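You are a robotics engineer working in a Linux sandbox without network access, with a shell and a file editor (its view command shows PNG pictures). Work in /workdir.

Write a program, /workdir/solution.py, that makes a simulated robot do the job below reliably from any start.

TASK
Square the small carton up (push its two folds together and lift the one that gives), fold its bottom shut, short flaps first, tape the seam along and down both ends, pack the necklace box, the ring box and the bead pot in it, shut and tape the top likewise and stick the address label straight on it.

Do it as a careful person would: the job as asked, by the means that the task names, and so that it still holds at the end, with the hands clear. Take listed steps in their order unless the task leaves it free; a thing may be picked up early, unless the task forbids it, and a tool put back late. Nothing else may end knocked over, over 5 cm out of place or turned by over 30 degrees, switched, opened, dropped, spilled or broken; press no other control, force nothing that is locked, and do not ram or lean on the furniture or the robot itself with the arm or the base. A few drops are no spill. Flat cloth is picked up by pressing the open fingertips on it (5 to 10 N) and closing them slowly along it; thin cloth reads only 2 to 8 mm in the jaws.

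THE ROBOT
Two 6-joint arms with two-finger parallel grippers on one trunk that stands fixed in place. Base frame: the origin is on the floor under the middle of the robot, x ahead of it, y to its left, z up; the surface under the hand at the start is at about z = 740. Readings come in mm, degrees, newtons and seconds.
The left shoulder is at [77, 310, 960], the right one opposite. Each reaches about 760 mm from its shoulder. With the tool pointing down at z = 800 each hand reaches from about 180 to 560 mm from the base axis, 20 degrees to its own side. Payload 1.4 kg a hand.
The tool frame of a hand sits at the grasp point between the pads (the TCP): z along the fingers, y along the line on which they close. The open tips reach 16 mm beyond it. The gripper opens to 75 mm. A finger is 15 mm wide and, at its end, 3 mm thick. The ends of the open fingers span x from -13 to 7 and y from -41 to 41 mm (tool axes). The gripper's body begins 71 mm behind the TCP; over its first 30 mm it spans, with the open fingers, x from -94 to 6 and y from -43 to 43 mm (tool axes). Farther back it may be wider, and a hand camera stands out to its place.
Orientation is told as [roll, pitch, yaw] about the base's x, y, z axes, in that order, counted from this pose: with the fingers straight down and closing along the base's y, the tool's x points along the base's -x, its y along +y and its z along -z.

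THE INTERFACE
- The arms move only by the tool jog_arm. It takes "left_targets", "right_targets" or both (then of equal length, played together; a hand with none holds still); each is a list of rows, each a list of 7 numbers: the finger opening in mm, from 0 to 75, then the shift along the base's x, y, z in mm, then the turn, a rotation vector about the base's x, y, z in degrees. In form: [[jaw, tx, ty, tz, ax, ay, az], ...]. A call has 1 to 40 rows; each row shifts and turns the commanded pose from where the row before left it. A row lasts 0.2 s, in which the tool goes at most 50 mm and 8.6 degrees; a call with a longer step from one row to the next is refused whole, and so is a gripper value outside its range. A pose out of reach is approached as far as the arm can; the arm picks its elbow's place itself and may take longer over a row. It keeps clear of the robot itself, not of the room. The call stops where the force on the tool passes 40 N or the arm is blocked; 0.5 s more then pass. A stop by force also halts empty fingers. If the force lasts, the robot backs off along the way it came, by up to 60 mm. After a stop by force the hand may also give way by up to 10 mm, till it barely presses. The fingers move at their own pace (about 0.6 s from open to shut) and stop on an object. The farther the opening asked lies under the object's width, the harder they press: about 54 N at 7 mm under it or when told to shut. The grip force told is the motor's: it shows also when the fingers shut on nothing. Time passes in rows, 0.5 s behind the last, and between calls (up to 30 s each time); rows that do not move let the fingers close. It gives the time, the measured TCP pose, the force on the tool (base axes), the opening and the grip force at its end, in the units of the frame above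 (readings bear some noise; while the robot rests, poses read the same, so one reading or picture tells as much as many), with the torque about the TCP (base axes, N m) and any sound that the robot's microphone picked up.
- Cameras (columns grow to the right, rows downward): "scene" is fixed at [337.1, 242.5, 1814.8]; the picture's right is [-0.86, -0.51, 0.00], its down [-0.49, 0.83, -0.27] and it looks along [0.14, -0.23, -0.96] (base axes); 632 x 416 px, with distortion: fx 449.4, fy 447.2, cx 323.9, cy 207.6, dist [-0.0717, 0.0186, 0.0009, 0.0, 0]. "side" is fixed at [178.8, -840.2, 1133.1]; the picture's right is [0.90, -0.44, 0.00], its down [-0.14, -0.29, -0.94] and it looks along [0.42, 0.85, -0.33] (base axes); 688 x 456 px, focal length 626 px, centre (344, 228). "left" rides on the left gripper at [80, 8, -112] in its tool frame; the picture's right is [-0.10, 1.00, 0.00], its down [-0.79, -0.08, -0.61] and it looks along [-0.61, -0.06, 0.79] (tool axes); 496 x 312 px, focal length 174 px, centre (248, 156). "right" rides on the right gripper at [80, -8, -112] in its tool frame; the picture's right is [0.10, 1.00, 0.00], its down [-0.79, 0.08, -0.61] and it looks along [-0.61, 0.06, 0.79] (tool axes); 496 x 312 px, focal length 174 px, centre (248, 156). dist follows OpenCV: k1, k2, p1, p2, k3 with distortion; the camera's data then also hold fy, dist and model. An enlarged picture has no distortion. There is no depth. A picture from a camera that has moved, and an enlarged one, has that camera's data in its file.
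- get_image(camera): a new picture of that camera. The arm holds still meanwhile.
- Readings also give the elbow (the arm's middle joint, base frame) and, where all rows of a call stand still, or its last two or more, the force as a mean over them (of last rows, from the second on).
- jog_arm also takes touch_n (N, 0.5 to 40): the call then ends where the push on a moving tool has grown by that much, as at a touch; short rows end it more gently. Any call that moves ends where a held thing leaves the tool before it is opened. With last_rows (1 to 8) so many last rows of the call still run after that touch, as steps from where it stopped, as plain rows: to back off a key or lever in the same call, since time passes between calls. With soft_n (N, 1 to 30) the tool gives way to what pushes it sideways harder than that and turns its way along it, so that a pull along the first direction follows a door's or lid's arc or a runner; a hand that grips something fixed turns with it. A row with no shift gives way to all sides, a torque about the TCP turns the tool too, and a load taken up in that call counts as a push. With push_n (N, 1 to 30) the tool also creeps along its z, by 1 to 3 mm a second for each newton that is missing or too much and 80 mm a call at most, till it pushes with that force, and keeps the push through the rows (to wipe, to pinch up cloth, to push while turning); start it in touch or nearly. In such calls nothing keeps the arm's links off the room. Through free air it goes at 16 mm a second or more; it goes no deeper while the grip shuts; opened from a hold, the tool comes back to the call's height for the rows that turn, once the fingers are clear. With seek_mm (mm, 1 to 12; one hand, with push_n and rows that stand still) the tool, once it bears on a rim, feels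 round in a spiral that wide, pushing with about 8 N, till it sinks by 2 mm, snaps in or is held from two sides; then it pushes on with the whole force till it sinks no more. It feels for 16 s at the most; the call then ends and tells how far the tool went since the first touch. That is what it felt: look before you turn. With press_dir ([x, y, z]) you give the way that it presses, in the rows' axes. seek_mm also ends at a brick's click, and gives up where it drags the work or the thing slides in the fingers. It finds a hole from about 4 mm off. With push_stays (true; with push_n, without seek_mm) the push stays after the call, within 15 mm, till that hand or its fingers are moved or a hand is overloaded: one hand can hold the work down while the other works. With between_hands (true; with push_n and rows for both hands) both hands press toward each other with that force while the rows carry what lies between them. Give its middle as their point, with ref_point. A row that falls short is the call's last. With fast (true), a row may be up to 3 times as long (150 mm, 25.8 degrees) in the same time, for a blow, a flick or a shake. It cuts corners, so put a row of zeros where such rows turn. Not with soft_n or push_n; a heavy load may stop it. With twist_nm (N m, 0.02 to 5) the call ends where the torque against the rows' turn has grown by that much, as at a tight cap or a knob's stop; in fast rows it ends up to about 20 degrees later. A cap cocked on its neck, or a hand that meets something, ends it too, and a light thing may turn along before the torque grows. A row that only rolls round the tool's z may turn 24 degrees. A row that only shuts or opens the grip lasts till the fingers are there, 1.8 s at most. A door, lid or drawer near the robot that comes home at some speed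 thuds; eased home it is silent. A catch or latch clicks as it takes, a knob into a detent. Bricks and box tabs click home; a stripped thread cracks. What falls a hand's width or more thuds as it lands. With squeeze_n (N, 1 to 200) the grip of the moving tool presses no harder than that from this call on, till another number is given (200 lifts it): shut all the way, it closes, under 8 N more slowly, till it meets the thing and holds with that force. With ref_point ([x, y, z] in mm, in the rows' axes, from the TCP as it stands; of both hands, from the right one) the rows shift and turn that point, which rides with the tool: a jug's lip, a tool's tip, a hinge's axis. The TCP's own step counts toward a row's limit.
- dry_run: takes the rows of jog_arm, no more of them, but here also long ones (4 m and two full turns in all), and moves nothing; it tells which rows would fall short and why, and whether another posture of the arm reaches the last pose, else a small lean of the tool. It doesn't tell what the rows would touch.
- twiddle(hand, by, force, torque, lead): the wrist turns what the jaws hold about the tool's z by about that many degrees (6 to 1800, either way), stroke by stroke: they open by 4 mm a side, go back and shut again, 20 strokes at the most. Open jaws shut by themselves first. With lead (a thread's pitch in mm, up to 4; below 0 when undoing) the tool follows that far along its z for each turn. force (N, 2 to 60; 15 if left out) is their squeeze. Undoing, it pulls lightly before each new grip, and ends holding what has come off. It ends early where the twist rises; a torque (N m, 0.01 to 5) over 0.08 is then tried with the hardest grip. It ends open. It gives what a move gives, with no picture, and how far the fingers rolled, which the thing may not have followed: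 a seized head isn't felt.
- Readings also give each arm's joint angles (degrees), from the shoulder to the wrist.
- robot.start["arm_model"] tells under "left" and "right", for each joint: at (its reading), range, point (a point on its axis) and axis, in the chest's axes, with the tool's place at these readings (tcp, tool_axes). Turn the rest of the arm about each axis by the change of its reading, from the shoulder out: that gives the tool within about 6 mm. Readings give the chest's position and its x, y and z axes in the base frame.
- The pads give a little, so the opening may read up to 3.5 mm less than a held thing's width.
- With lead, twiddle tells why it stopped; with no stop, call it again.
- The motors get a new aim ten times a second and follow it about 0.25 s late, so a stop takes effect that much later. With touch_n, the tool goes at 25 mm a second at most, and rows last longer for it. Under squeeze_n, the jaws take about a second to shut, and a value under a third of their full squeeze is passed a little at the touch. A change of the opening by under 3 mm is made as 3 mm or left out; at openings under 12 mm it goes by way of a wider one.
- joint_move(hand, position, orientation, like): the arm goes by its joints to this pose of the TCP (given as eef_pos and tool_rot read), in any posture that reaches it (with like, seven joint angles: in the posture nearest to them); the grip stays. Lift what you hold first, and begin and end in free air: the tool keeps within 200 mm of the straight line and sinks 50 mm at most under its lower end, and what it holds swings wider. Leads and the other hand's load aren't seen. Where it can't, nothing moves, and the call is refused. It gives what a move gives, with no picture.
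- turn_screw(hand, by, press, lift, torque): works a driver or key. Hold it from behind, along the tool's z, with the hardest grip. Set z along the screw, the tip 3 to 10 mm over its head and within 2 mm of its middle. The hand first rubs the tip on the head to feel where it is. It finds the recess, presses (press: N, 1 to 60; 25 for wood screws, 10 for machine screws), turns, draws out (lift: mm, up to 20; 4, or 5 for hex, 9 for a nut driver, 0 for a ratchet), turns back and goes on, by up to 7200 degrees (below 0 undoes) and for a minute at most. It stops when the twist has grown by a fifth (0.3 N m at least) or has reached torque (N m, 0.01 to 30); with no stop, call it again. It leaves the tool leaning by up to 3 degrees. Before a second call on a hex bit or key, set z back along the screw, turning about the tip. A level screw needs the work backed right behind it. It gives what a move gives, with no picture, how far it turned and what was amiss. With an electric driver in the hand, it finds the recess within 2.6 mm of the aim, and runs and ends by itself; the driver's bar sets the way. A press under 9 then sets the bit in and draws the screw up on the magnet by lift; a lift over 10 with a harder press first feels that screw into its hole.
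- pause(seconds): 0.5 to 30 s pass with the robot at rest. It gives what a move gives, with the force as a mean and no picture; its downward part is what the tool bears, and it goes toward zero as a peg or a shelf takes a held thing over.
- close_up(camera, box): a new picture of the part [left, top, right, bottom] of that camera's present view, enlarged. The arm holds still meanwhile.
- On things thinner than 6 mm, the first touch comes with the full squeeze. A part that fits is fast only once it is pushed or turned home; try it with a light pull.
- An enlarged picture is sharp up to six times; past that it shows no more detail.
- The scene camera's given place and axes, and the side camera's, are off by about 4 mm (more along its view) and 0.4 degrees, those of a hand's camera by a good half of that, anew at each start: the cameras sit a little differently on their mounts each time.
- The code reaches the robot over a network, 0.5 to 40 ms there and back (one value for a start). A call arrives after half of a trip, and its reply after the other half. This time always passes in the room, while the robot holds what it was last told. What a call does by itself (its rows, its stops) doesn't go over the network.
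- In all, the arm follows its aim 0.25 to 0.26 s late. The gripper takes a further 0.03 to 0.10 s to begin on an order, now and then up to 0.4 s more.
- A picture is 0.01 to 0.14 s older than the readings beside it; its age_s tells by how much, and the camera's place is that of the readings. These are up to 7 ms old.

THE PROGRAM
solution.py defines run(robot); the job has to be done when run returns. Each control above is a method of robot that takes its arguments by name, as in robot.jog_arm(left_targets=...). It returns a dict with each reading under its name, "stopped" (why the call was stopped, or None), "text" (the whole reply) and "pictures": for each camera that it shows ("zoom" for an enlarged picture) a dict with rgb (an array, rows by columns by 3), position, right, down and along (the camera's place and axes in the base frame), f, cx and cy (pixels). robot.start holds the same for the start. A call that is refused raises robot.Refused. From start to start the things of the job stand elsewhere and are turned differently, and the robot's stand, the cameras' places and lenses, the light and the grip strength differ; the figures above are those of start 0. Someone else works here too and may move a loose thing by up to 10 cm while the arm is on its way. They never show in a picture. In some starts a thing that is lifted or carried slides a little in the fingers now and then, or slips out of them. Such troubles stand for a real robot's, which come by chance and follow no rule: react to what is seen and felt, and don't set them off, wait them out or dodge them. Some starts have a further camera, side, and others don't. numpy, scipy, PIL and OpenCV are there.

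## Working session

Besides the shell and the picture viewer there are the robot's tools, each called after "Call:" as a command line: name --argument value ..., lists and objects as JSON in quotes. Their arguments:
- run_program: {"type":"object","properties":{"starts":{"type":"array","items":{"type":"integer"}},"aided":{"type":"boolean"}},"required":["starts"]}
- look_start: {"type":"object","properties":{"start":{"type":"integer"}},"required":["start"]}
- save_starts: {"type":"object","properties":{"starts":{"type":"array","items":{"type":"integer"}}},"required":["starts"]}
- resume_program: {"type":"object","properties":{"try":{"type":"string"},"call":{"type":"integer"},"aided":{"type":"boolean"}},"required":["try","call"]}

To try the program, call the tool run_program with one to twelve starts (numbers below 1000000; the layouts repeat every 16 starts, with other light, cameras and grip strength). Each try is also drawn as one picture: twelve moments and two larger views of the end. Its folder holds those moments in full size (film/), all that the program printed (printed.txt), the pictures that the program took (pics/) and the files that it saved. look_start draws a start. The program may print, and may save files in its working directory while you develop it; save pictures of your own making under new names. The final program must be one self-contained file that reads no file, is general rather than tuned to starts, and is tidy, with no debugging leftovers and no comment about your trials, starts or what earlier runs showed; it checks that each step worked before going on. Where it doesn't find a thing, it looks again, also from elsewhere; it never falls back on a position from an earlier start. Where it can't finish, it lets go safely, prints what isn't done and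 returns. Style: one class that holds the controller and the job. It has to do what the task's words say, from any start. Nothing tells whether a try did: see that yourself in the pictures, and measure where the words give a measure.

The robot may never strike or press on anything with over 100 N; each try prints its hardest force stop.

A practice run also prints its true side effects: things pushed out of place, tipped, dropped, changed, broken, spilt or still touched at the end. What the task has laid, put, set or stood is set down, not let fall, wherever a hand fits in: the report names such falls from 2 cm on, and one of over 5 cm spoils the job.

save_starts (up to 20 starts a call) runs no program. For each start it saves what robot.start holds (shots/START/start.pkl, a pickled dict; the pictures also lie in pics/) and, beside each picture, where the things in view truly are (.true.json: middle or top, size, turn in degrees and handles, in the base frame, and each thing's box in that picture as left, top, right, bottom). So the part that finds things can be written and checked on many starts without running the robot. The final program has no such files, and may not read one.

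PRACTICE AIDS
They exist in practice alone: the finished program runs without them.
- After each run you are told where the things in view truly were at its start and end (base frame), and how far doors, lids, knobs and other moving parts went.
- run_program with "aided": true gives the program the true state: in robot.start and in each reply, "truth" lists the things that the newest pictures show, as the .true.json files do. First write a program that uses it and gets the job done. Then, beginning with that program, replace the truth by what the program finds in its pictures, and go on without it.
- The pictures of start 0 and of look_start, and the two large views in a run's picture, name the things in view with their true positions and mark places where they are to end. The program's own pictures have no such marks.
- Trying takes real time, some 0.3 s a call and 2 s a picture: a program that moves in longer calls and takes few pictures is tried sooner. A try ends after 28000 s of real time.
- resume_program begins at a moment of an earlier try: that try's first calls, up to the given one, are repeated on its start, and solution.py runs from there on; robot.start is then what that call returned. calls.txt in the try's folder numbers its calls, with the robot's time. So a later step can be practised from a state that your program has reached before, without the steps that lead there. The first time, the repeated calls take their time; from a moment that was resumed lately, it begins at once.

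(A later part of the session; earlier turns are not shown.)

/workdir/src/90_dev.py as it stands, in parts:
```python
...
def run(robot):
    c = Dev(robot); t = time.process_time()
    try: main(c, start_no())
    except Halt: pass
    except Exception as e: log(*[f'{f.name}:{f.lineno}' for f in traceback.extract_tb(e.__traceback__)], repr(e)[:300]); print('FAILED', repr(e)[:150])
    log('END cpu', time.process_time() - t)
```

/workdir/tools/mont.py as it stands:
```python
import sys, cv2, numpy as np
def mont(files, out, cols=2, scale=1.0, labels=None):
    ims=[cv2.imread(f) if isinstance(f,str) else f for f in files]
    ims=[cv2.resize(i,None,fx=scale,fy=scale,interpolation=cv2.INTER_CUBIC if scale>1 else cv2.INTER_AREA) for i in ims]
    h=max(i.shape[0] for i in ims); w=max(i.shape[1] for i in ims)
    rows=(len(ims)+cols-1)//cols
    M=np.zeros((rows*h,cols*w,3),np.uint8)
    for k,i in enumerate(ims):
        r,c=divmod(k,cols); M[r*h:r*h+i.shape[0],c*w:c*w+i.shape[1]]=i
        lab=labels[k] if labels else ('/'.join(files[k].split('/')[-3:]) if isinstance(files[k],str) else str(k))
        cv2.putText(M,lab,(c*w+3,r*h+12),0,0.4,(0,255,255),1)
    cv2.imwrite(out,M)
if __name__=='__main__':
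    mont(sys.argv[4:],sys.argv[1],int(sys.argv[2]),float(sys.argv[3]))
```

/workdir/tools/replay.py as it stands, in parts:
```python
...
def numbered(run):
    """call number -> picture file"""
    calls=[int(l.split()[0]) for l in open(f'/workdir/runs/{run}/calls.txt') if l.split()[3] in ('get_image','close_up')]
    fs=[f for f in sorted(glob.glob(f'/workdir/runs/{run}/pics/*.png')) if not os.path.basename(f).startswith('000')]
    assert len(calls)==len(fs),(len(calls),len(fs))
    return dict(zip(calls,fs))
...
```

```bash
cd /workdir && python3 - <<'E'
exec(open('/workdir/tools/replay.py').read())
N=numbered('175_start151')
L=[l.split() for l in open('/workdir/runs/175_start151/calls.txt')]
for l in L:
    if 192<int(l[0])<220: print(*l,N.get(int(l[0]),'')[-14:],end=' | ')
fs=[N[k] for k in sorted(N) if 186<k<232]
import subprocess; subprocess.run(['python3','tools/mont.py','view/m.png','4','0.75',*fs])
E
sed -n 62,75p runs/175_start151/log.txt | cut -c1-200; ls runs/175_start151/film
```

```text
193 452.8 s jog_arm  | 194 453.8 s jog_arm  | 195 453.8 s get_image /233_right.png | 196 455.3 s jog_arm  | 197 459.2 s jog_arm  | 198 460.6 s jog_arm  | 199 462.3 s jog_arm  | 200 470.4 s jog_arm  | 201 472.7 s jog_arm  | 202 474.1 s jog_arm  | 203 476.4 s jog_arm  | 204 477.6 s jog_arm  | 205 485.5 s jog_arm  | 206 487.9 s jog_arm  | 207 489.2 s jog_arm  | 208 491.6 s jog_arm  | 209 492.4 s jog_arm  | 210 492.4 s get_image /249_right.png | 211 493.6 s jog_arm  | 212 495.7 s jog_arm  | 213 497.1 s jog_arm  | 214 498.6 s jog_arm  | 215 504.3 s jog_arm  | 216 507.9 s jog_arm  | 217 508.0 s close_up s/257_zoom.png | 218 508.3 s close_up s/258_zoom.png | 219 513.4 s jog_arm  |       t#in hand [-11.1   5.3   1.1  -2.2   1.6   5.6] 0.04 [  9.6 -24.9   4. ]
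SLID [-11.1   5.3   0.    0.    0.    5.6] 0.04
   m#240 0.05 [ 438 -107  -38    0   -4   85   85   38   38    0]  wall None bot None None None None top None None None None
STEP #241 539s tape the bottom
seen tape gun [ 493.7 -575.1   25.8    0.     0. ] 0.04
seen tape gun [ 493.5 -574.7   25.8    0.     0. ] 0.04
      t#251 took tape gun 21.8 51.2
      t#in hand [ 0.3 -3.3 -0.8  0.6 -0.3  0.4] 0.02 [-0.5  1.5 -0.1]
confirm 0
      t#in hand [-0.9 -4.1 -0.6  0.6 -0.2  1.2] 0.02 [ 0.7 -0.2 -0.2]
      t#261 [135. -46.  92.] -0.3 [139.1   0.6 -44.5] F [-1.6 -0.1  0.1]
      t#in hand [-0.4 -4.2 -0.7  0.3 -0.3  1.1] 0.02 [ 0.2  0.5 -0.3]
      t#263 [122. -46.  92.] -0.4 [124.6   0.4 -43.5] F [-4.  -2.7 -1.8]
      t#in hand [-0.8 -4.3 -0.4  0.5 -0.1  1. ] 0.02 [0.6 0.5 0.1]
00_0s.png
01_40s.png
02_100s.png
03_143s.png
04_216s.png
05_311s.png
06_496s.png
07_688s.png
08_863s.png
09_1012s.png
10_1252s.png
11_1432s.png
```

View /workdir/view/m.png

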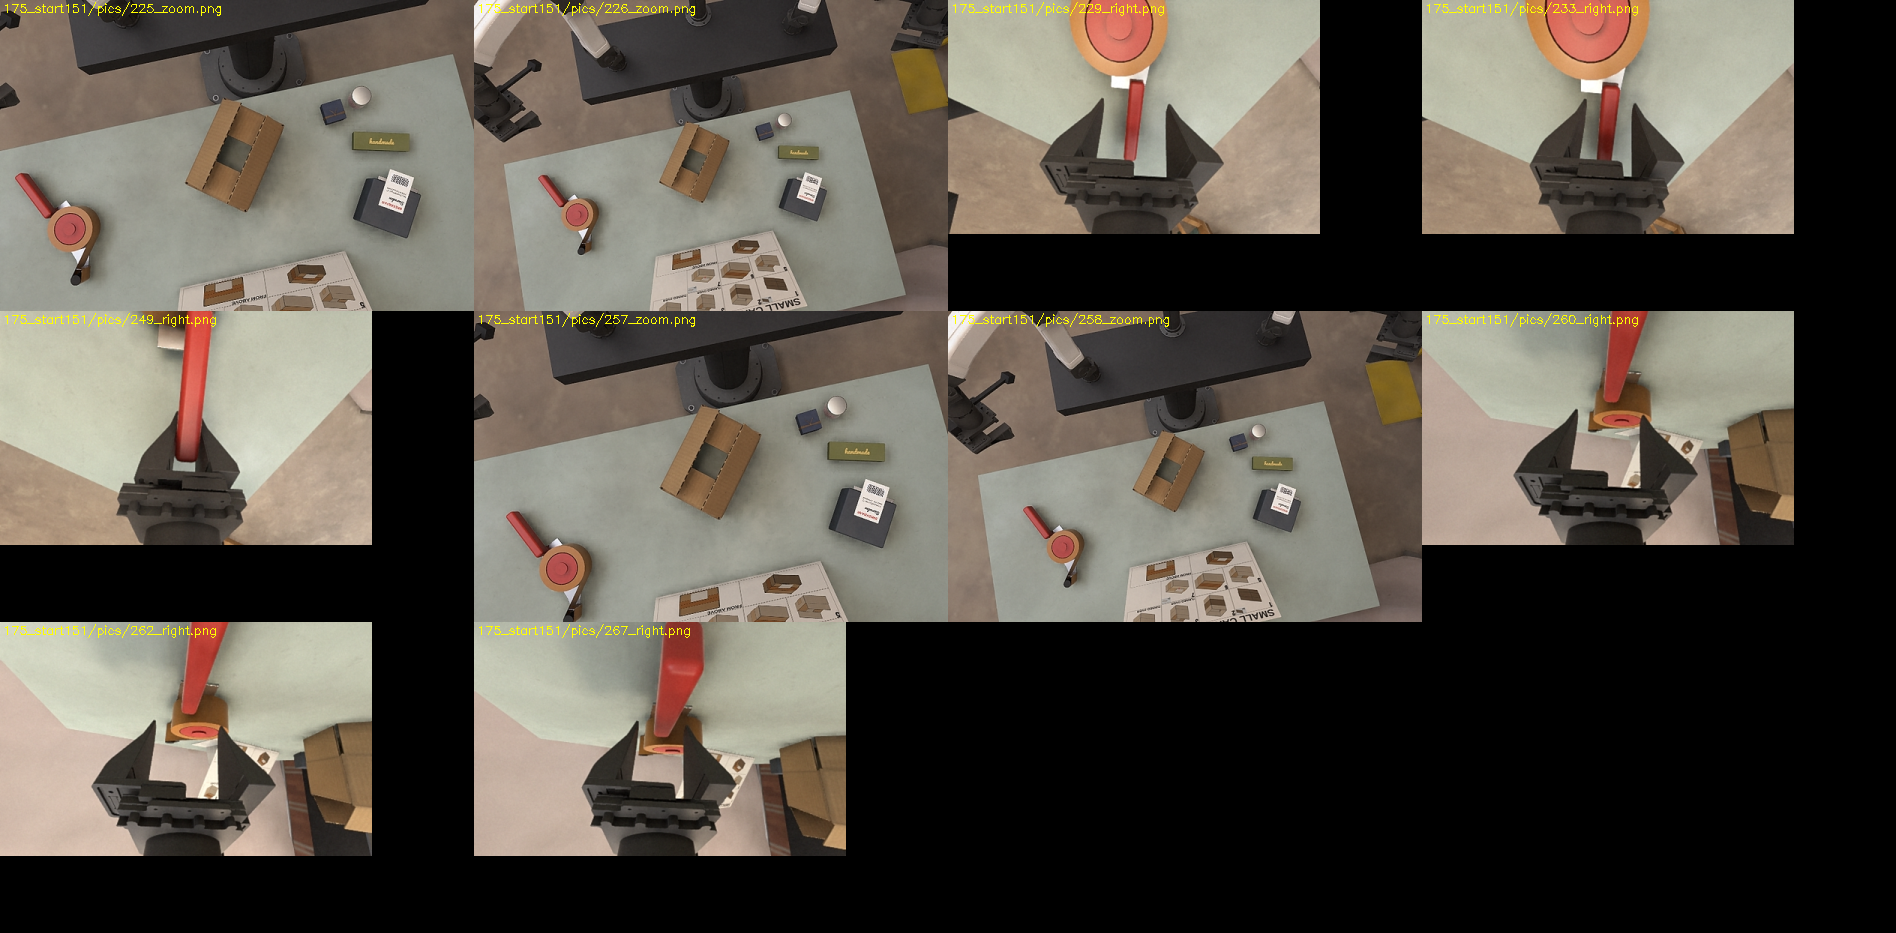

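```bash
cd /workdir; ls; wc -l src/*.py; cat src/60_tape.py
```

```text
__pycache__
ck
dev
final_171.py
final_174.py
last.sh
lg.sh
log.txt
mk.sh
old
pics
pics.sh
res.sh
runs
shots
skews.pkl
solution.py
src
src_137
src_143
src_150
src_156
src_158
src_166
src_170
src_171
src_174
start0
tools
view
   217 src/00_head.py
   105 src/05_sight.py
   187 src/06_things.py
   254 src/10_motion.py
   313 src/20_look.py
   125 src/30_goods.py
   162 src/40_square.py
   263 src/50_carton.py
    81 src/55_pack.py
   294 src/60_tape.py
   117 src/70_label.py
   122 src/80_job.py
   122 src/90_dev.py
  2362 total
    # ---------------------------------------------------------------- the tape gun
    # A grip is the tool's pose in the gun's frame.

    @staticmethod
    def gun_grip(slant, side, along, roll=0):
        """A grip from above across the handle; if the gun is rolled off its plate, the fingers keep behind that."""
        place = vec(along - 22, 0, 30) if roll else vec(along, 9, 30)
        return place, turn(X, -roll) @ axes(vec(sin(slant), cos(slant), 0), side * X)

    @staticmethod
    def gun_way(grip, roller, G, push=NONE, weight=4.7, jaw=0.0):
        """The way that brings the gun's frame to a pose, bears its weight and pushes with the roller."""
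        p = roller + G @ grip[0]
        torque = np.cross(roller - p, push) + np.cross(roller + G @ vec(-130, 0, 45) - p, weight * Z)
        return Way(p, G @ grip[1], jaw, push + weight * Z, torque / 1000)

    def gun_ease(self, grip, pose):
        """How easily the gun is taken up or laid down with a grip."""
        way = self.gun_way(grip, *gun_frame(pose), jaw=55)
        if self.hand_points("right", *way[:3])[:, 2].min() < TABLE:
            return -1
        return self.elbow_room([way._replace(p=way.p + by) for by in (NONE, 70 * Z, -60 * way.R[:, 2])])

    def elbow_room(self, ways):
        """How much room some ways leave the right hand and its forearm beside all things but the gun."""
        arm, others = np.vstack([spine("right", self.joints("right", way))[14:] for way in ways]), self.others("tape gun")
        return min(self.ease("right", ways, others), self.gap(arm, others) - 55)

    def gun_ready(self, pose, need=4):
        """Whether the gun would lie out of the carton's way, and so that it can be taken up for taping."""
        aside = np.vstack(gun(pose))[:, 1].max() < -438 - 4.5 * need
        return not pose[3] and aside and self.gun_ease(self.gun_grip(*TAPING_GRIP), pose) > need

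    def ready_place(self, home):
        """Such a pose that is near the gun's own place and, if possible, apart from all other things."""
        changes = sorted(map(np.array, product((0, -25, -50, 25), range(-175, 51, 25), range(-90, 91, 5), (0,), (0,))), key=norm)
        for margin, change in product((12, -np.inf), changes):
            pose = home + change
            if self.gap(self.footprint("tape gun", pose), self.others("tape gun")) > margin and self.gun_ready(pose, 9):
                return pose
        return home

    def hold_gun(self, grip):
        self.grip = grip
        self.held["right"] = (np.vstack([part[::1 + len(part) // 20] for part in GUN[2:5]]) - grip[0]) @ grip[1]

    def lift_gun(self, plan):
        """Grip the gun and lift it; plan(pose) gives the grip and where it is to go, or None. Gives its pose and that goal."""
        def way(pose):
            if not (planned := plan(pose)):
                raise Trouble("the tape gun has been moved")
            return self.gun_way(planned[0], *gun_frame(pose), weight=0, jaw=55), planned[1]

        goal = self.pick("right", "tape gun", way)
        pose = self.taken["right"][1]
        self.gun_home = pose.copy() if self.gun_home is None else self.gun_home
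        (roller, G), (p, R) = gun_frame(pose), self.pose("right")
        lean = nearest(heading((R[:, 1] @ G)[1:]), 0, 90)           # the handle settles flat between the pads
        self.hold_gun(((p - roller) @ G, turn(X, -lean) @ G.T @ R))
        self.go("right", self.gun_way(self.grip, *gun_frame(pose, 30)), speed=60)
        return pose, goal

    def follow_gun(self):
        """See with the hand's camera whether the gun has slid in the fingers, and go on with the grip as it is now."""
        view, (p, R) = self.look("right"), self.pose("right")
        free = silhouette(view, [p + grown(part, 5) @ R.T for part in hand_parts(self.width("right"))[:3]]) == 0

        def slid(change):
            return self.grip[0] + change[:3], turn(change[3:]) @ self.grip[1]

        def shape(change):
            place, T = slid(change)
            return [p + (part - place) @ T @ R.T for part in GUN]

        change = np.zeros(6)
        for blurs in (10, 7, 4), (4, 2, 1):
            sight = view, gun_colour(view), free & (silhouette(view, shape(change)) > 0)
            change, _, misfit = fit([sight], shape, change, (10, 6, 2, 1, 1, 6), blurs, shades=KINDS["tape gun"].shades)
        log('      t#in hand', change, misfit, (shape(change)[2] - shape(0 * change)[2]).mean(axis=0) @ R @ self.grip[1].T)
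        change[2:5] = 0
        if misfit < 0.1 and norm(shape(change)[2] - shape(0 * change)[2]).max() > 8:
            self.hold_gun(slid(change)); log('SLID', change, misfit)

    def carry_gun(self, *poses):
        """Carry the heavy gun close over the table through some poses, unless something is in the way."""
        poses = np.array(poses)
        poses[:, 2] = nearest(poses[:, 2], 140 if self.grip[1][0, 0] > 0 else -40)       # the turn that the wrist can make
        line = [pose for a, b in zip(poses, poses[1:])
                for pose in np.linspace(a, b, int(norm((b - a) / (40, 40, 8, 8, 8))) + 2)[1:]]
        *via, goal = [self.gun_way(self.grip, *gun_frame(pose, 30)) for pose in line or poses]
        self.travel("right", goal, via=via)

    def lay_gun(self, *poses):
        """Carry the gun through some poses and let go of it in the last one."""
        pose = poses[-1]
        self.carry_gun(*poses)
        self.follow_gun()
        self.go("right", self.gun_way(self.grip, *gun_frame(pose, 10)), speed=60)
        self.go("right", self.gun_way(self.grip, *gun_frame(pose), weight=1), speed=25, rest=1)
        self.let_go("right", 55)
        self.know("tape gun", (*pose[:3], *min(KINDS["tape gun"].rests, key=lambda rest: abs(nearest(rest[0] - pose[3], 0)))))
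        back = -60 * self.way["right"].R[:, 2]
        self.go("right", [self.shifted("right", back + Z * up) for up in (0, 90 * bool(pose[3]))], speed=80)

    def gun_plan(self, place, pose):
        """A grip and a goal that bring the gun to the pose place(home), or as far towards it as the wrist allows.

        One that has fallen with its plate up is first stood on its edge."""
        if pose[3]:
            places = grid((430, 490, 550), (-480, -540, -600), pose[2] + np.arange(-160, 181, 20))
            goals = [vec(*at, roll, -8) for roll in (270, 262) for at in sorted(places, key=lambda at: norm(at - pose[:3]))]
            goals = [goal for goal in goals
                     if self.vacant("tape gun", goal, 50) and self.vacant("tape gun", self.toppled(goal, 1), 40)]
        else:
            goal = place(pose if self.gun_home is None else self.gun_home)
            goals = [goal + vec(0, 0, short, 0, 0) for short in sorted(range(-160, 181, 20), key=abs)]
        for need in 7, 2:
            grips = [grip for grip in (self.gun_grip(*style, pose[3]) for style in GUN_GRIPS) if self.gun_ease(grip, pose) > need]
            for goal, grip in product(goals, grips):
                if self.gun_ease(grip, goal) > need:
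                    return grip, goal
        return None

    def fingertips(self, *points):
        """Tool axes with which the right hand's fingertips get from above through some points; None if there is no room."""
        line = [*np.vstack([np.linspace(a, b, 5) for a, b in zip(points, points[1:])]), points[0] + Z * 60]
        facing, found = unit((vec(60, -300, 0) - points[0]) * vec(1, 1, 0)), []
        for lean, swing in product((0, -15, 15, -28, -38), (0, -50, 50)):
            R = self.reaching("right", line, grasp_axes(turn(Z, swing) @ facing, -8, lean))
            found.append((self.elbow_room([touch(point, R) for point in line]), R))
            if found[-1][0] > 6:
                break
        room, R = max(found, key=lambda option: option[0])
        return R if room > -3 else None

    @staticmethod
    def toppled(pose, side):
        """Where a gun that stands on its edge comes to lie, if it falls on its plate (side 1) or the other way."""
        return vec(*pose[:2] + side * 85 * gun_frame(pose)[1][:2, 1], pose[2], *KINDS["tape gun"].rests[side < 0])

    def topple_gun(self):
        """Push the gun off its edge, on to its plate if there is room for that."""
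        pose = self.poses["tape gun"]
        side = max((1, -1), key=lambda side: self.vacant("tape gun", self.toppled(pose, side), 0))
        top, push = gun(pose)[4].mean(axis=0) + Z * 38, side * gun_frame(pose)[1][:, 1]
        points = top - push * 60, top + push * 35, top + push * 35 + Z * 60
        if (R := self.fingertips(*points)) is None:
            return self.make_way()
        self.travel("right", touch(points[0] + Z * 60, R))
        self.go("right", [touch(point, R) for point in points], speed=60)
        self.know("tape gun", self.toppled(pose, side))

    def tow_gun(self, plan):
        """Press the fingertips on the gun and drag it to where there is a plan for it."""
        pose, others = self.poses["tape gun"], self.others("tape gun")
        roller, G = gun_frame(pose)
        top = vec(*(roller + G @ vec(-130, 0, 45))[:2], np.vstack(gun(pose))[:, 2].max())

        def gap(shift):
            return self.gap(np.vstack(gun(pose)) + shift, others)

        places = sorted(grid(range(350, 591, 40), range(-630, -269, 40), (0,)), key=lambda at: norm(at[:2] - GUN_ROUTE[0][:2]))
        for shift in (place - vec(*pose[:2], 0) for place in places):
            goal = pose + vec(*shift, 0, 0)
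            if (self.vacant("tape gun", goal, 40) and min(map(gap, np.linspace(NONE, shift))) > min(gap(NONE) - 1, 20)
                    and plan(goal) and (R := self.fingertips(top, top + shift)) is not None):
                break
        else:
            return self.make_way()
        log('tow', pose, goal)
        self.travel("right", touch(top + Z * 60, R))
        self.go("right", [touch(top + Z * 10, R), touch(top, R, 0, -6 * Z)], speed=40, rest=1)
        self.go("right", [touch(top + by, R, 0, 3.5 * unit(shift + 1e-3) - 6 * Z) for by in (NONE, shift)], speed=60, rest=1)
        self.know("tape gun", goal)
        self.go("right", [touch(top + shift, R, 0, -6 * Z), touch(top + shift, R), touch(top + shift + Z * 50, R)], speed=60)

    def make_way(self):
        """Slide the carton away from a gun that has fallen too close beside it."""
        pose = self.poses.get("carton")
        goals = [] if pose is None else [vec(*at, *pose[2:]) for at in product(range(360, 441, 20), range(-130, -9, 20))]
        goals = [goal for goal in goals if norm(goal - pose) > 25 and self.vacant("carton", goal, 30)]
        if not goals:
            raise Trouble("the tape gun is out of reach")
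        self.slide(max(goals, key=lambda goal: self.gap(np.vstack(carton(goal)), ["tape gun"]) - 0.2 * norm(goal - pose))[:3])

    def move_gun(self, place):
        """Bring the gun one step nearer to lying in the pose place(home)."""
        plan, pose = partial(self.gun_plan, place), self.poses["tape gun"]
        if self.retry:
            pose = self.hunt("tape gun", pose)
        if abs(pose[3]) == 90:
            self.topple_gun()
        elif plan(pose):
            self.lay_gun(*self.lift_gun(plan))
        else:
            self.tow_gun(plan)
        self.park("right")
        self.hunt("tape gun", self.poses["tape gun"])

    def tape_seam(self):
        """Lay the tape up the right end, along the seam and down the left end, while the left hand holds the carton."""
        middle, seam, across = self.rim(), *self.frame()[1:]
        aside = 0.0

        def roller(along, up, pitch, push=0.0, down=0.0):
            G = np.column_stack([seam * cos(pitch) - Z * sin(pitch), across, seam * sin(pitch) + Z * cos(pitch)])
            return self.gun_way(self.grip, middle + seam * along + across * aside + Z * up, G, seam * push - Z * down)

        def run(*step, left=None, speed=40):
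            """Move the gun; gives where the roller has got to, and steers it back to the seam."""
            nonlocal aside
            self.follow_gun()
            self.move(left, roller(*step), speed=speed, rest=1)
            p, R = self.pose("right")
            along, off, up = (p - R @ self.grip[1].T @ self.grip[0] - middle) @ np.column_stack([seam, across, Z])
            aside = np.clip(aside - 0.4 * off, -10, 10); self.note_tape(f'{vec(*step)} {aside:.1f}', vec(along, off, up))
            return along, up

        def hold(up, jaw, down=0.0, brace=0.0, off=0.0, lean=0.0):
            R = turn(seam, -lean) @ axes(seam * sin(41) - Z * cos(41), -seam)
            return touch(middle + seam * 10 + across * off + Z * up, R, jaw, seam * brace - Z * down)

        def beside(up, down=0.0, brace=0.0):
            R = turn(seam, -44) @ turn(across, -28) @ turn(Z, -21) @ axes(-Z, -seam)
            return touch(middle - seam * 28 + across * 52 + Z * up, R, 0, seam * brace - Z * down)

        self.travel("left", hold(85, 75, off=11, lean=14))
        route = [self.lift_gun(lambda pose: self.gun_ready(pose, 1) and (self.gun_grip(*TAPING_GRIP), None))[0], *GUN_ROUTE]
        self.carry_gun(*route, vec(*(middle + seam * 207)[:2], heading(seam) + 270, 0, 90))
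        self.follow_gun()
        self.approach(hold(85, 75, off=11, lean=14), roller(155, -46, 92))
        self.go("left", [hold(59, 75, off=11, lean=14), hold(59, 75, lean=14), hold(46, 75),      # one finger outside each flap
                         hold(20, 75, 6), hold(12, 50, 8), hold(0, 40, 11)], speed=50, rest=1)
        self.go("left", hold(0, 40, 12.5), speed=25, rest=1)
        run(135, -46, 92)
        run(122, -46, 92)
        run(115.5, -46, 92, speed=25)
        run(115.5, -46, 92, -5, left=hold(0, 40, 12.5, 2))
        wall = run(115.5, -18, 90, -5, -1)[0]
        for up, push in ((-11, 3.5), (-5, 3), *((up, 2.5) for up in range(0, 33, 4))):
            reached = run(wall, up, 88, -push, -1, left=hold(0, 40, 12.5, 0.4 * push))[0]
            if reached < wall - 16:
                break
        aside = 0.0
        run(min(reached, wall - 20), 12, 88, -1, 4, left=hold(0, 40, 12.5, 1))
        run(60, 12, 88, -1, 8)
        self.go("left", [hold(0, 40), hold(30, 40), beside(30)], speed=100)
        self.go("left", [beside(5), beside(0, 14)], speed=40, rest=1)
        for along, pitch in ((30, 79), (0, 70), (-30, 59), (-55, 50)):
            run(along, 12, pitch, -1, 9)
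        reached, top = run(-74, 12, 36, -1, 7)
        for along in range(-82, -140, -5):
            reached, up = run(along, 12, 36, -1, 6 if reached > -92 else 4.5)
            if up < top - 9:
                break
        aside = 0.0
        run(-115.5, -12, 36, 1.5, 1)
        run(-115.5, -14, 36, 6.5, 1, left=beside(0, 14, -2.5))
        run(-115.5, -29, 38, 6.5, 1)
        run(-115.5, -44, 42, 6.5, 1)
        run(-115.5, -44, 55, 5, 1)
        run(-115.5, -44, 55, left=beside(0, 14))
        run(-145, -44, 55)
        self.go("left", [beside(0), beside(40)], speed=100)
        self.expect(left=90, right=90, near=90, far=90)
        self.park("left")
        self.carry_gun(route[-1])
        self.lay_gun(*route[::-1])

    def tape(self):
        """Tape the seam that is up, and look whether the tape lies along all of it and down both ends."""
        self.tape_seam()
        self.park("right")
        self.measure()
        middle, seam, across = self.rim(), *self.frame()[1:]

        def taped(view, line):
            """Tape is redder than the card beside it, or brighter where it shines."""
            sheet = line[:, None] + across * vec(-56, -48, -8, 0, 8, 48, 56)[:, None]
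            red, light = (np.median(tone[:, 2:5], axis=1) - np.median(tone[:, (0, 1, 5, 6)], axis=1)
                          for tone in (sample(view, view.red, sheet), sample(view, view.light, sheet)))
            log('tape', ((red + 0.25 * np.maximum(light, 0)) * 100).round().astype(int))
            return (red + 0.25 * np.maximum(light, 0) < 0.03).sum() < 2

        whole = taped(self.overview(middle, 330), middle + seam * np.arange(-96, 97, 8)[:, None])
        for hand, side in SIDE.items():
            edge = middle - side * seam * 104
            view = self.look_at(hand, edge - Z * 30, 200, lambda way: 3 * side * (way.p + way.R @ LENS) @ seam,
                                heights=(15, 25, 35, 45))
            whole &= taped(view, edge - Z * np.arange(9, 31, 3)[:, None])
            self.park(hand)
        if not whole:
            raise Trouble("the tape doesn't cover the seam and both ends")
        self.seams += 1
```

```bash
cd /workdir; cat src/80_job.py; cat src/30_goods.py; cat dev/c5.py
```

```text
    # ---------------------------------------------------------------- the job

    def stands_at(self, place):
        off = self.poses["carton"][:3] - place
        share = 0.8 if self.fussy else 1.5 if any(place is folding for folding in FOLDING) else 1
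        return norm(off[:2]) < 13 * share and abs(off[2]) < 5 * share

    def next_step(self):
        """What the state of the work asks for next, and the method that does it; None when all is done."""
        if not self.surveyed:
            return "find all things", self.survey
        for name in (*GOODS, "tape gun"):
            if name not in self.poses and name not in self.packed:
                return f"find the {name}", partial(self.recover, name)
        if self.poses["tape gun"][3]:
            return "turn the fallen tape gun back", partial(self.move_gun, self.ready_place)
        if self.seams < 2 and not self.gun_ready(self.poses["tape gun"]):
            return "lay the tape gun ready", partial(self.move_gun, self.ready_place)
        if "carton" not in self.poses and "flat carton" not in self.poses:
            return "find the flat carton", self.measure_flat
        if "carton" not in self.poses:
            return "square the carton up", self.square_up
        (tilt, skewed, lower), flaps = self.poses["carton"][[3, 4, 9]].round(), self.unfolded()
        end, folding = ("top", FOLDING[1]) if self.seams else ("bottom", FOLDING[0])
        waiting = [name for name in GOODS if name not in self.packed]
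        if not lower and self.in_the_way(WORK):
            return "put the goods aside", partial(self.clear_away, WORK)
        if tilt and skewed > 28:
            return "square the carton up", self.reopen
        if tilt or not (self.seams or len(flaps) < 4 or self.stands_at(folding)):
            return f"stand the carton with its {end} up", self.stand
        if self.seams == 2:
            off = self.poses["tape gun"] - self.gun_home
            if not self.labelled:
                return "stick the label on", self.stick_label
            if norm(off[:2]) > 25 or abs(nearest(off[2], 0)) > 15:
                return "put the tape gun back", partial(self.move_gun, lambda home: home)
            return None
        if self.seams and not lower:
            place, what, action = self.rolling, "roll the carton over", self.roll_over
        elif self.seams and waiting:
            place, what, action = folding, f"pack the {waiting[0]}", partial(self.pack, waiting[0])
        elif flaps:
            fold = self.fold_short if flaps[0] in SIDE else self.fold_long
            place, what, action = folding, f"fold the {end}'s {flaps[0]} flap", partial(fold, flaps[0])
        else:
            place, what, action = TAPING, f"tape the {end}", self.tape
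        if not self.stands_at(place):
            return f"slide the carton to where it can {what}", partial(self.slide, place)
        return what, action

    def review(self):
        """Park the hands and look where the loose things are now."""
        self.park(*sorted(SIDE, key=lambda hand: -self.way[hand].p[2]))
        if "carton" in self.poses:
            self.measure()
        view = self.overview()
        for name in (*GOODS, "tape gun"):
            for within in (0, 150) if name in self.poses else ():
                pose, misfit = self.locate(name, [view], self.poses[name], within, turns=None if name in GOODS else 45)
                if misfit < 0.35:
                    if norm((pose - self.poses[name])[:2]) > (8 if name in GOODS else 20):
                        self.know(name, pose); log('moved', name, pose, misfit)
                    break

    def back_off(self):
        """After a failure: draw the hands back from what they touch, and put down what they still carry."""
        for hand in SIDE:
            self.go(hand, self.shifted(hand), rest=8)
            if self.strayed(hand):
                self.go(hand, self.shifted(hand, self.pose(hand)[0] - self.way[hand].p), speed=80)
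            if not len(self.held[hand]) or hand in self.taken and self.width(hand) < 12:
                self.let_go(hand, min(max(self.way[hand].jaw, self.width(hand) + 20), 75))
            for step in [-self.way[hand].R[:, 2] * 50] * (hand not in self.taken) + [Z * 30] * 7:
                way = self.shifted(hand, step)
                if self.gap(self.hand_points(hand, *self.way[hand][:3]), self.things) < 15 and self.ease(hand, [way]) > 2:
                    self.go(hand, way, speed=80)
        for hand, (name, pose, way) in list(self.taken.items()):
            if name == "tape gun":
                self.lay_gun(pose)
            else:
                self.set_down(hand, name, pose, way)

    def attempt(self, action):
        """Do something; gives whether it went well. No fault may end the program while the hands are at work."""
        try:
            action()
            return True
        except Exception as trouble:
            print(f"trouble: {trouble}")
            return False

    def insist(self, action, remedy=lambda: None):
        """Try something up to three times, with a remedy after each failure; gives whether it worked."""
        for _ in range(3):
            if self.attempt(action):
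                return True
            self.attempt(remedy)
        return False

    def work(self):
        """Do step after step and look at the result of each; one that fails is begun anew, up to eight times."""
        tries, failures = Counter(), Counter()
        while step := self.next_step():
            what, action = step
            tries[what] += 1
            if tries[what] > 20 or failures[what] > 8:
                break
            self.former, self.retry = self.poses.get("carton"), failures[what]
            failed = not self.attempt(action)
            self.fussy = failed and not self.fussy
            if failed:
                failures[what] += 1
                self.insist(self.back_off)
            if self.surveyed and not self.insist(self.review, self.back_off):
                break
        for hand in SIDE:
            if len(self.held[hand]) and hand not in self.taken:
                self.attempt(partial(self.let_go, hand, 75))
        self.attempt(partial(self.park, *SIDE))
        print(f"Not done: {what}, and all that follows it." if step else "The carton is packed, taped and labelled.")
    # ---------------------------------------------------------------- handling the goods

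    def grips(self, hand, name, pose, depth, tilts=range(-40, 41, 8), offsets=(0,)):
        """The ways to grip one of the goods, the best first, each with how much room it leaves."""
        _, width, height = size_of(name, pose)
        depth = 28 if pose[3] else min(depth, height - 7)
        others = self.others(name, "flat carton" * bool(pose[3]))
        found = []
        for yaw, tilt, offset in product(pose[2] + np.arange(0, 360, period_of(name, pose)), tilts, offsets):
            point = vec(*pose[:2], TABLE + height - depth) - level(yaw) * offset * (not pose[3])
            way = touch(point, grasp_axes(level(yaw), tilt), width + 20)
            ways = [way._replace(p=way.p + Z * up) for up in (0, 30, 70)]
            free = min(self.ease(hand, ways, others), min(self.hand_points(hand, *way[:3])[:, 2]) - TABLE + 2)
            found.append((min(free, 6) + 0.2 * min(self.ease(hand, ways), 20) - 0.03 * abs(tilt) - 0.08 * abs(offset), free, way))
        return [grip[1:] for grip in sorted(found, key=lambda grip: -grip[0])]

    def pick(self, hand, name, plan):
        """Grip a thing where it is seen; plan(pose) gives the way of the grip and what is to follow."""
        for attempt in range(6):
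            planned = self.poses[name]
            way, sequel = plan(planned)
            self.travel(hand, way._replace(p=way.p + Z * 70, jaw=75))
            if not self.is_there(hand, name, 7 + 3 * attempt):
                continue
            pose = self.poses[name]
            way = carried(way, planned, pose)
            self.go(hand, way._replace(p=way.p + Z * 55))
            miss = self.settle(hand, way._replace(p=way.p + Z * 40))
            if not self.is_there(hand, name, 12):
                continue
            self.go(hand, way._replace(p=way.p + miss), speed=80, rest=1)
            self.go(hand, self.shifted(hand, jaw=0), rest=5, squeeze_n=15)
            if name == "tape gun":
                self.go(hand, self.shifted(hand), rest=3, squeeze_n=200)
            if np.abs(self.width(hand) + 1 - (vec(22, 31) if name == "tape gun" else size_of(name, pose))).min() < 4:
                self.take(hand, name, pose)
                return sequel
            self.overlooked[hand, name] = 0
            self.let_go(hand, 75)
            self.go(hand, self.shifted(hand, Z * 70))
        raise Trouble(f"the {name} can't be gripped")

    def take(self, hand, name, pose):
        """Note that a hand holds a thing that it has gripped on the table."""
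        p, R = self.pose(hand)
        self.know(name, pose)
        self.held[hand] = (np.vstack([corners(block) for block in self.things[name]]) - p) @ R
        self.taken[hand] = name, pose, self.way[hand]
        self.know(name, None)

    def shift(self, name, spots):
        """Carry one of the goods to the first spot, of those that spots(pose) gives, that suits."""
        others = self.others(name)

        def plan(hand, pose):
            grips = self.grips(hand, name, pose, 22, offsets=(0, 30, -30) if name == "necklace box" else (0,))
            goals = spots(pose)
            for need, (free, grip) in product((5, 1), grips[:6]):
                for goal in goals if free >= need else ():
                    way = carried(grip, pose, goal)._replace(jaw=grip.jaw - 4)
                    if self.ease(hand, [way, way._replace(p=way.p + Z * 70)], others) > need:
                        return grip, (goal, way._replace(jaw=0))
            raise Trouble(f"there is no way to move the {name}")

        hand = max(SIDE, key=lambda hand: min(self.grips(hand, name, self.poses[name], 19)[0][0], 6 if hand == "left" else 5))
        self.park(OTHER[hand])
        goal, way = self.pick(hand, name, partial(plan, hand))
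        self.go(hand, self.shifted(hand, Z * 12), speed=60)
        self.set_down(hand, name, goal, way)

    def set_down(self, hand, name, pose, way):
        self.travel(hand, way._replace(p=way.p + Z * 14), upright=True)
        self.go(hand, way._replace(p=way.p + self.settle(hand, way._replace(p=way.p + Z * 8)), force=-Z), speed=30, rest=1)
        self.let_go(hand, min(self.width(hand) + 17, 75))
        self.know(name, pose)
        self.go(hand, self.shifted(hand, Z * 70))

    def let_go(self, hand, jaw):
        self.go(hand, self.shifted(hand, jaw=jaw), rest=3, squeeze_n=200)
        self.held[hand] = np.zeros((0, 3))
        self.taken.pop(hand, None)

    @staticmethod
    def footprint(name, pose):
        block = around(np.vstack(KINDS[name].shape(pose)), pose[2])
        return block.p + grid(np.linspace(-1, 1, 7), (-1, 0, 1), (-1,)) * block.half @ block.R.T + Z * 4

    def vacant(self, name, pose, margin):
        """Whether a thing would stand well on the table and apart from all other things."""
        points = self.footprint(name, pose)
        return min(map(self.inland, points)) > 12 and self.gap(points, self.others(name)) > margin

    def shared_spots(self, name, pose):
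        """Free spots that both hands reach."""
        goals = [vec(*goal, pose[3]) for goal in grid(range(300, 481, 20), range(-20, 121, 20), pose[2] + np.arange(-90, 91, 30))]
        goals.sort(key=lambda goal: norm((goal[:3] - (380, 35, pose[2])) * vec(1, 1, 0.2)))
        return [goal for goal in goals if self.vacant(name, goal, 25)]

    @staticmethod
    def in_zone(zone, name, pose):
        return outside(zone, around(np.vstack(KINDS[name].shape(pose)), pose[2])) < 25

    def in_the_way(self, zone, but=None):
        """Those of the goods that stand close to some points on the table."""
        return [name for name in GOODS if name != but and name in self.poses and self.in_zone(zone, name, self.poses[name])]

    def clear_away(self, zone, but=None):
        """Put the goods aside that are in the way; what the left hand doesn't reach, the right one brings nearer to it."""
        wide = grown(zone, 6)
        for _ in range(7):
            if not self.in_the_way(zone, but):
                return
            name = max(self.in_the_way(zone, but), key=lambda name: self.grips("left", name, self.poses[name], 19)[0][0])

            def spots(pose):
                places = grid(range(300, 560, 20), range(100, 460, 20), pose[2] + vec(0, -45, 45))
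                goals = [vec(*place, pose[3]) for place in places]
                goals.sort(key=lambda goal: norm((goal - pose)[:3] * vec(1, 1, 0.3)) + 0.5 * norm(goal[:2] - (330, 120)))
                goals = [goal for goal in goals if self.vacant(name, goal, 15) and not self.in_zone(wide, name, goal)]
                goals.sort(key=lambda goal: not self.vacant(name, goal, 32))
                return goals + self.shared_spots(name, pose)

            self.shift(name, spots)
        raise Trouble("the goods can't be put aside")

exec(open('/workdir/tools/fake.py').read())
np.set_printoptions(precision=1,suppress=True,linewidth=200)
for yaw in (-20,-5,5,15,25,35,46,60): print(yaw, round(np.vstack(gun(vec(0,0,yaw,0,0)))[:,1].max()), round(np.vstack(gun(vec(0,0,yaw,0,0)))[:,1].min()))
for n in range(16):
    c=Fake(n); g=vec(*{5:(444,-408,5,0,0),1:(548,-613,5,0,0),14:(449,-613,5,0,0),11:(498,-563,5,0,0)}.get(n,c.poses['tape gun'])); c.know('tape gun',g); c.find_label()
    r=c.ready_place(g)
    def gp(p):
        b=around(np.vstack(gun(p)),p[2]); pts=b.p+grid(np.linspace(-1,1,7),(-1,0,1),(-1,))*b.half@b.R.T+Z*4
        return round(c.gap(pts,c.others('tape gun')))
    print(n,g,c.gun_ready(g),gp(g),'->',r,gp(r),round(np.vstack(gun(r))[:,1].max()))
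```

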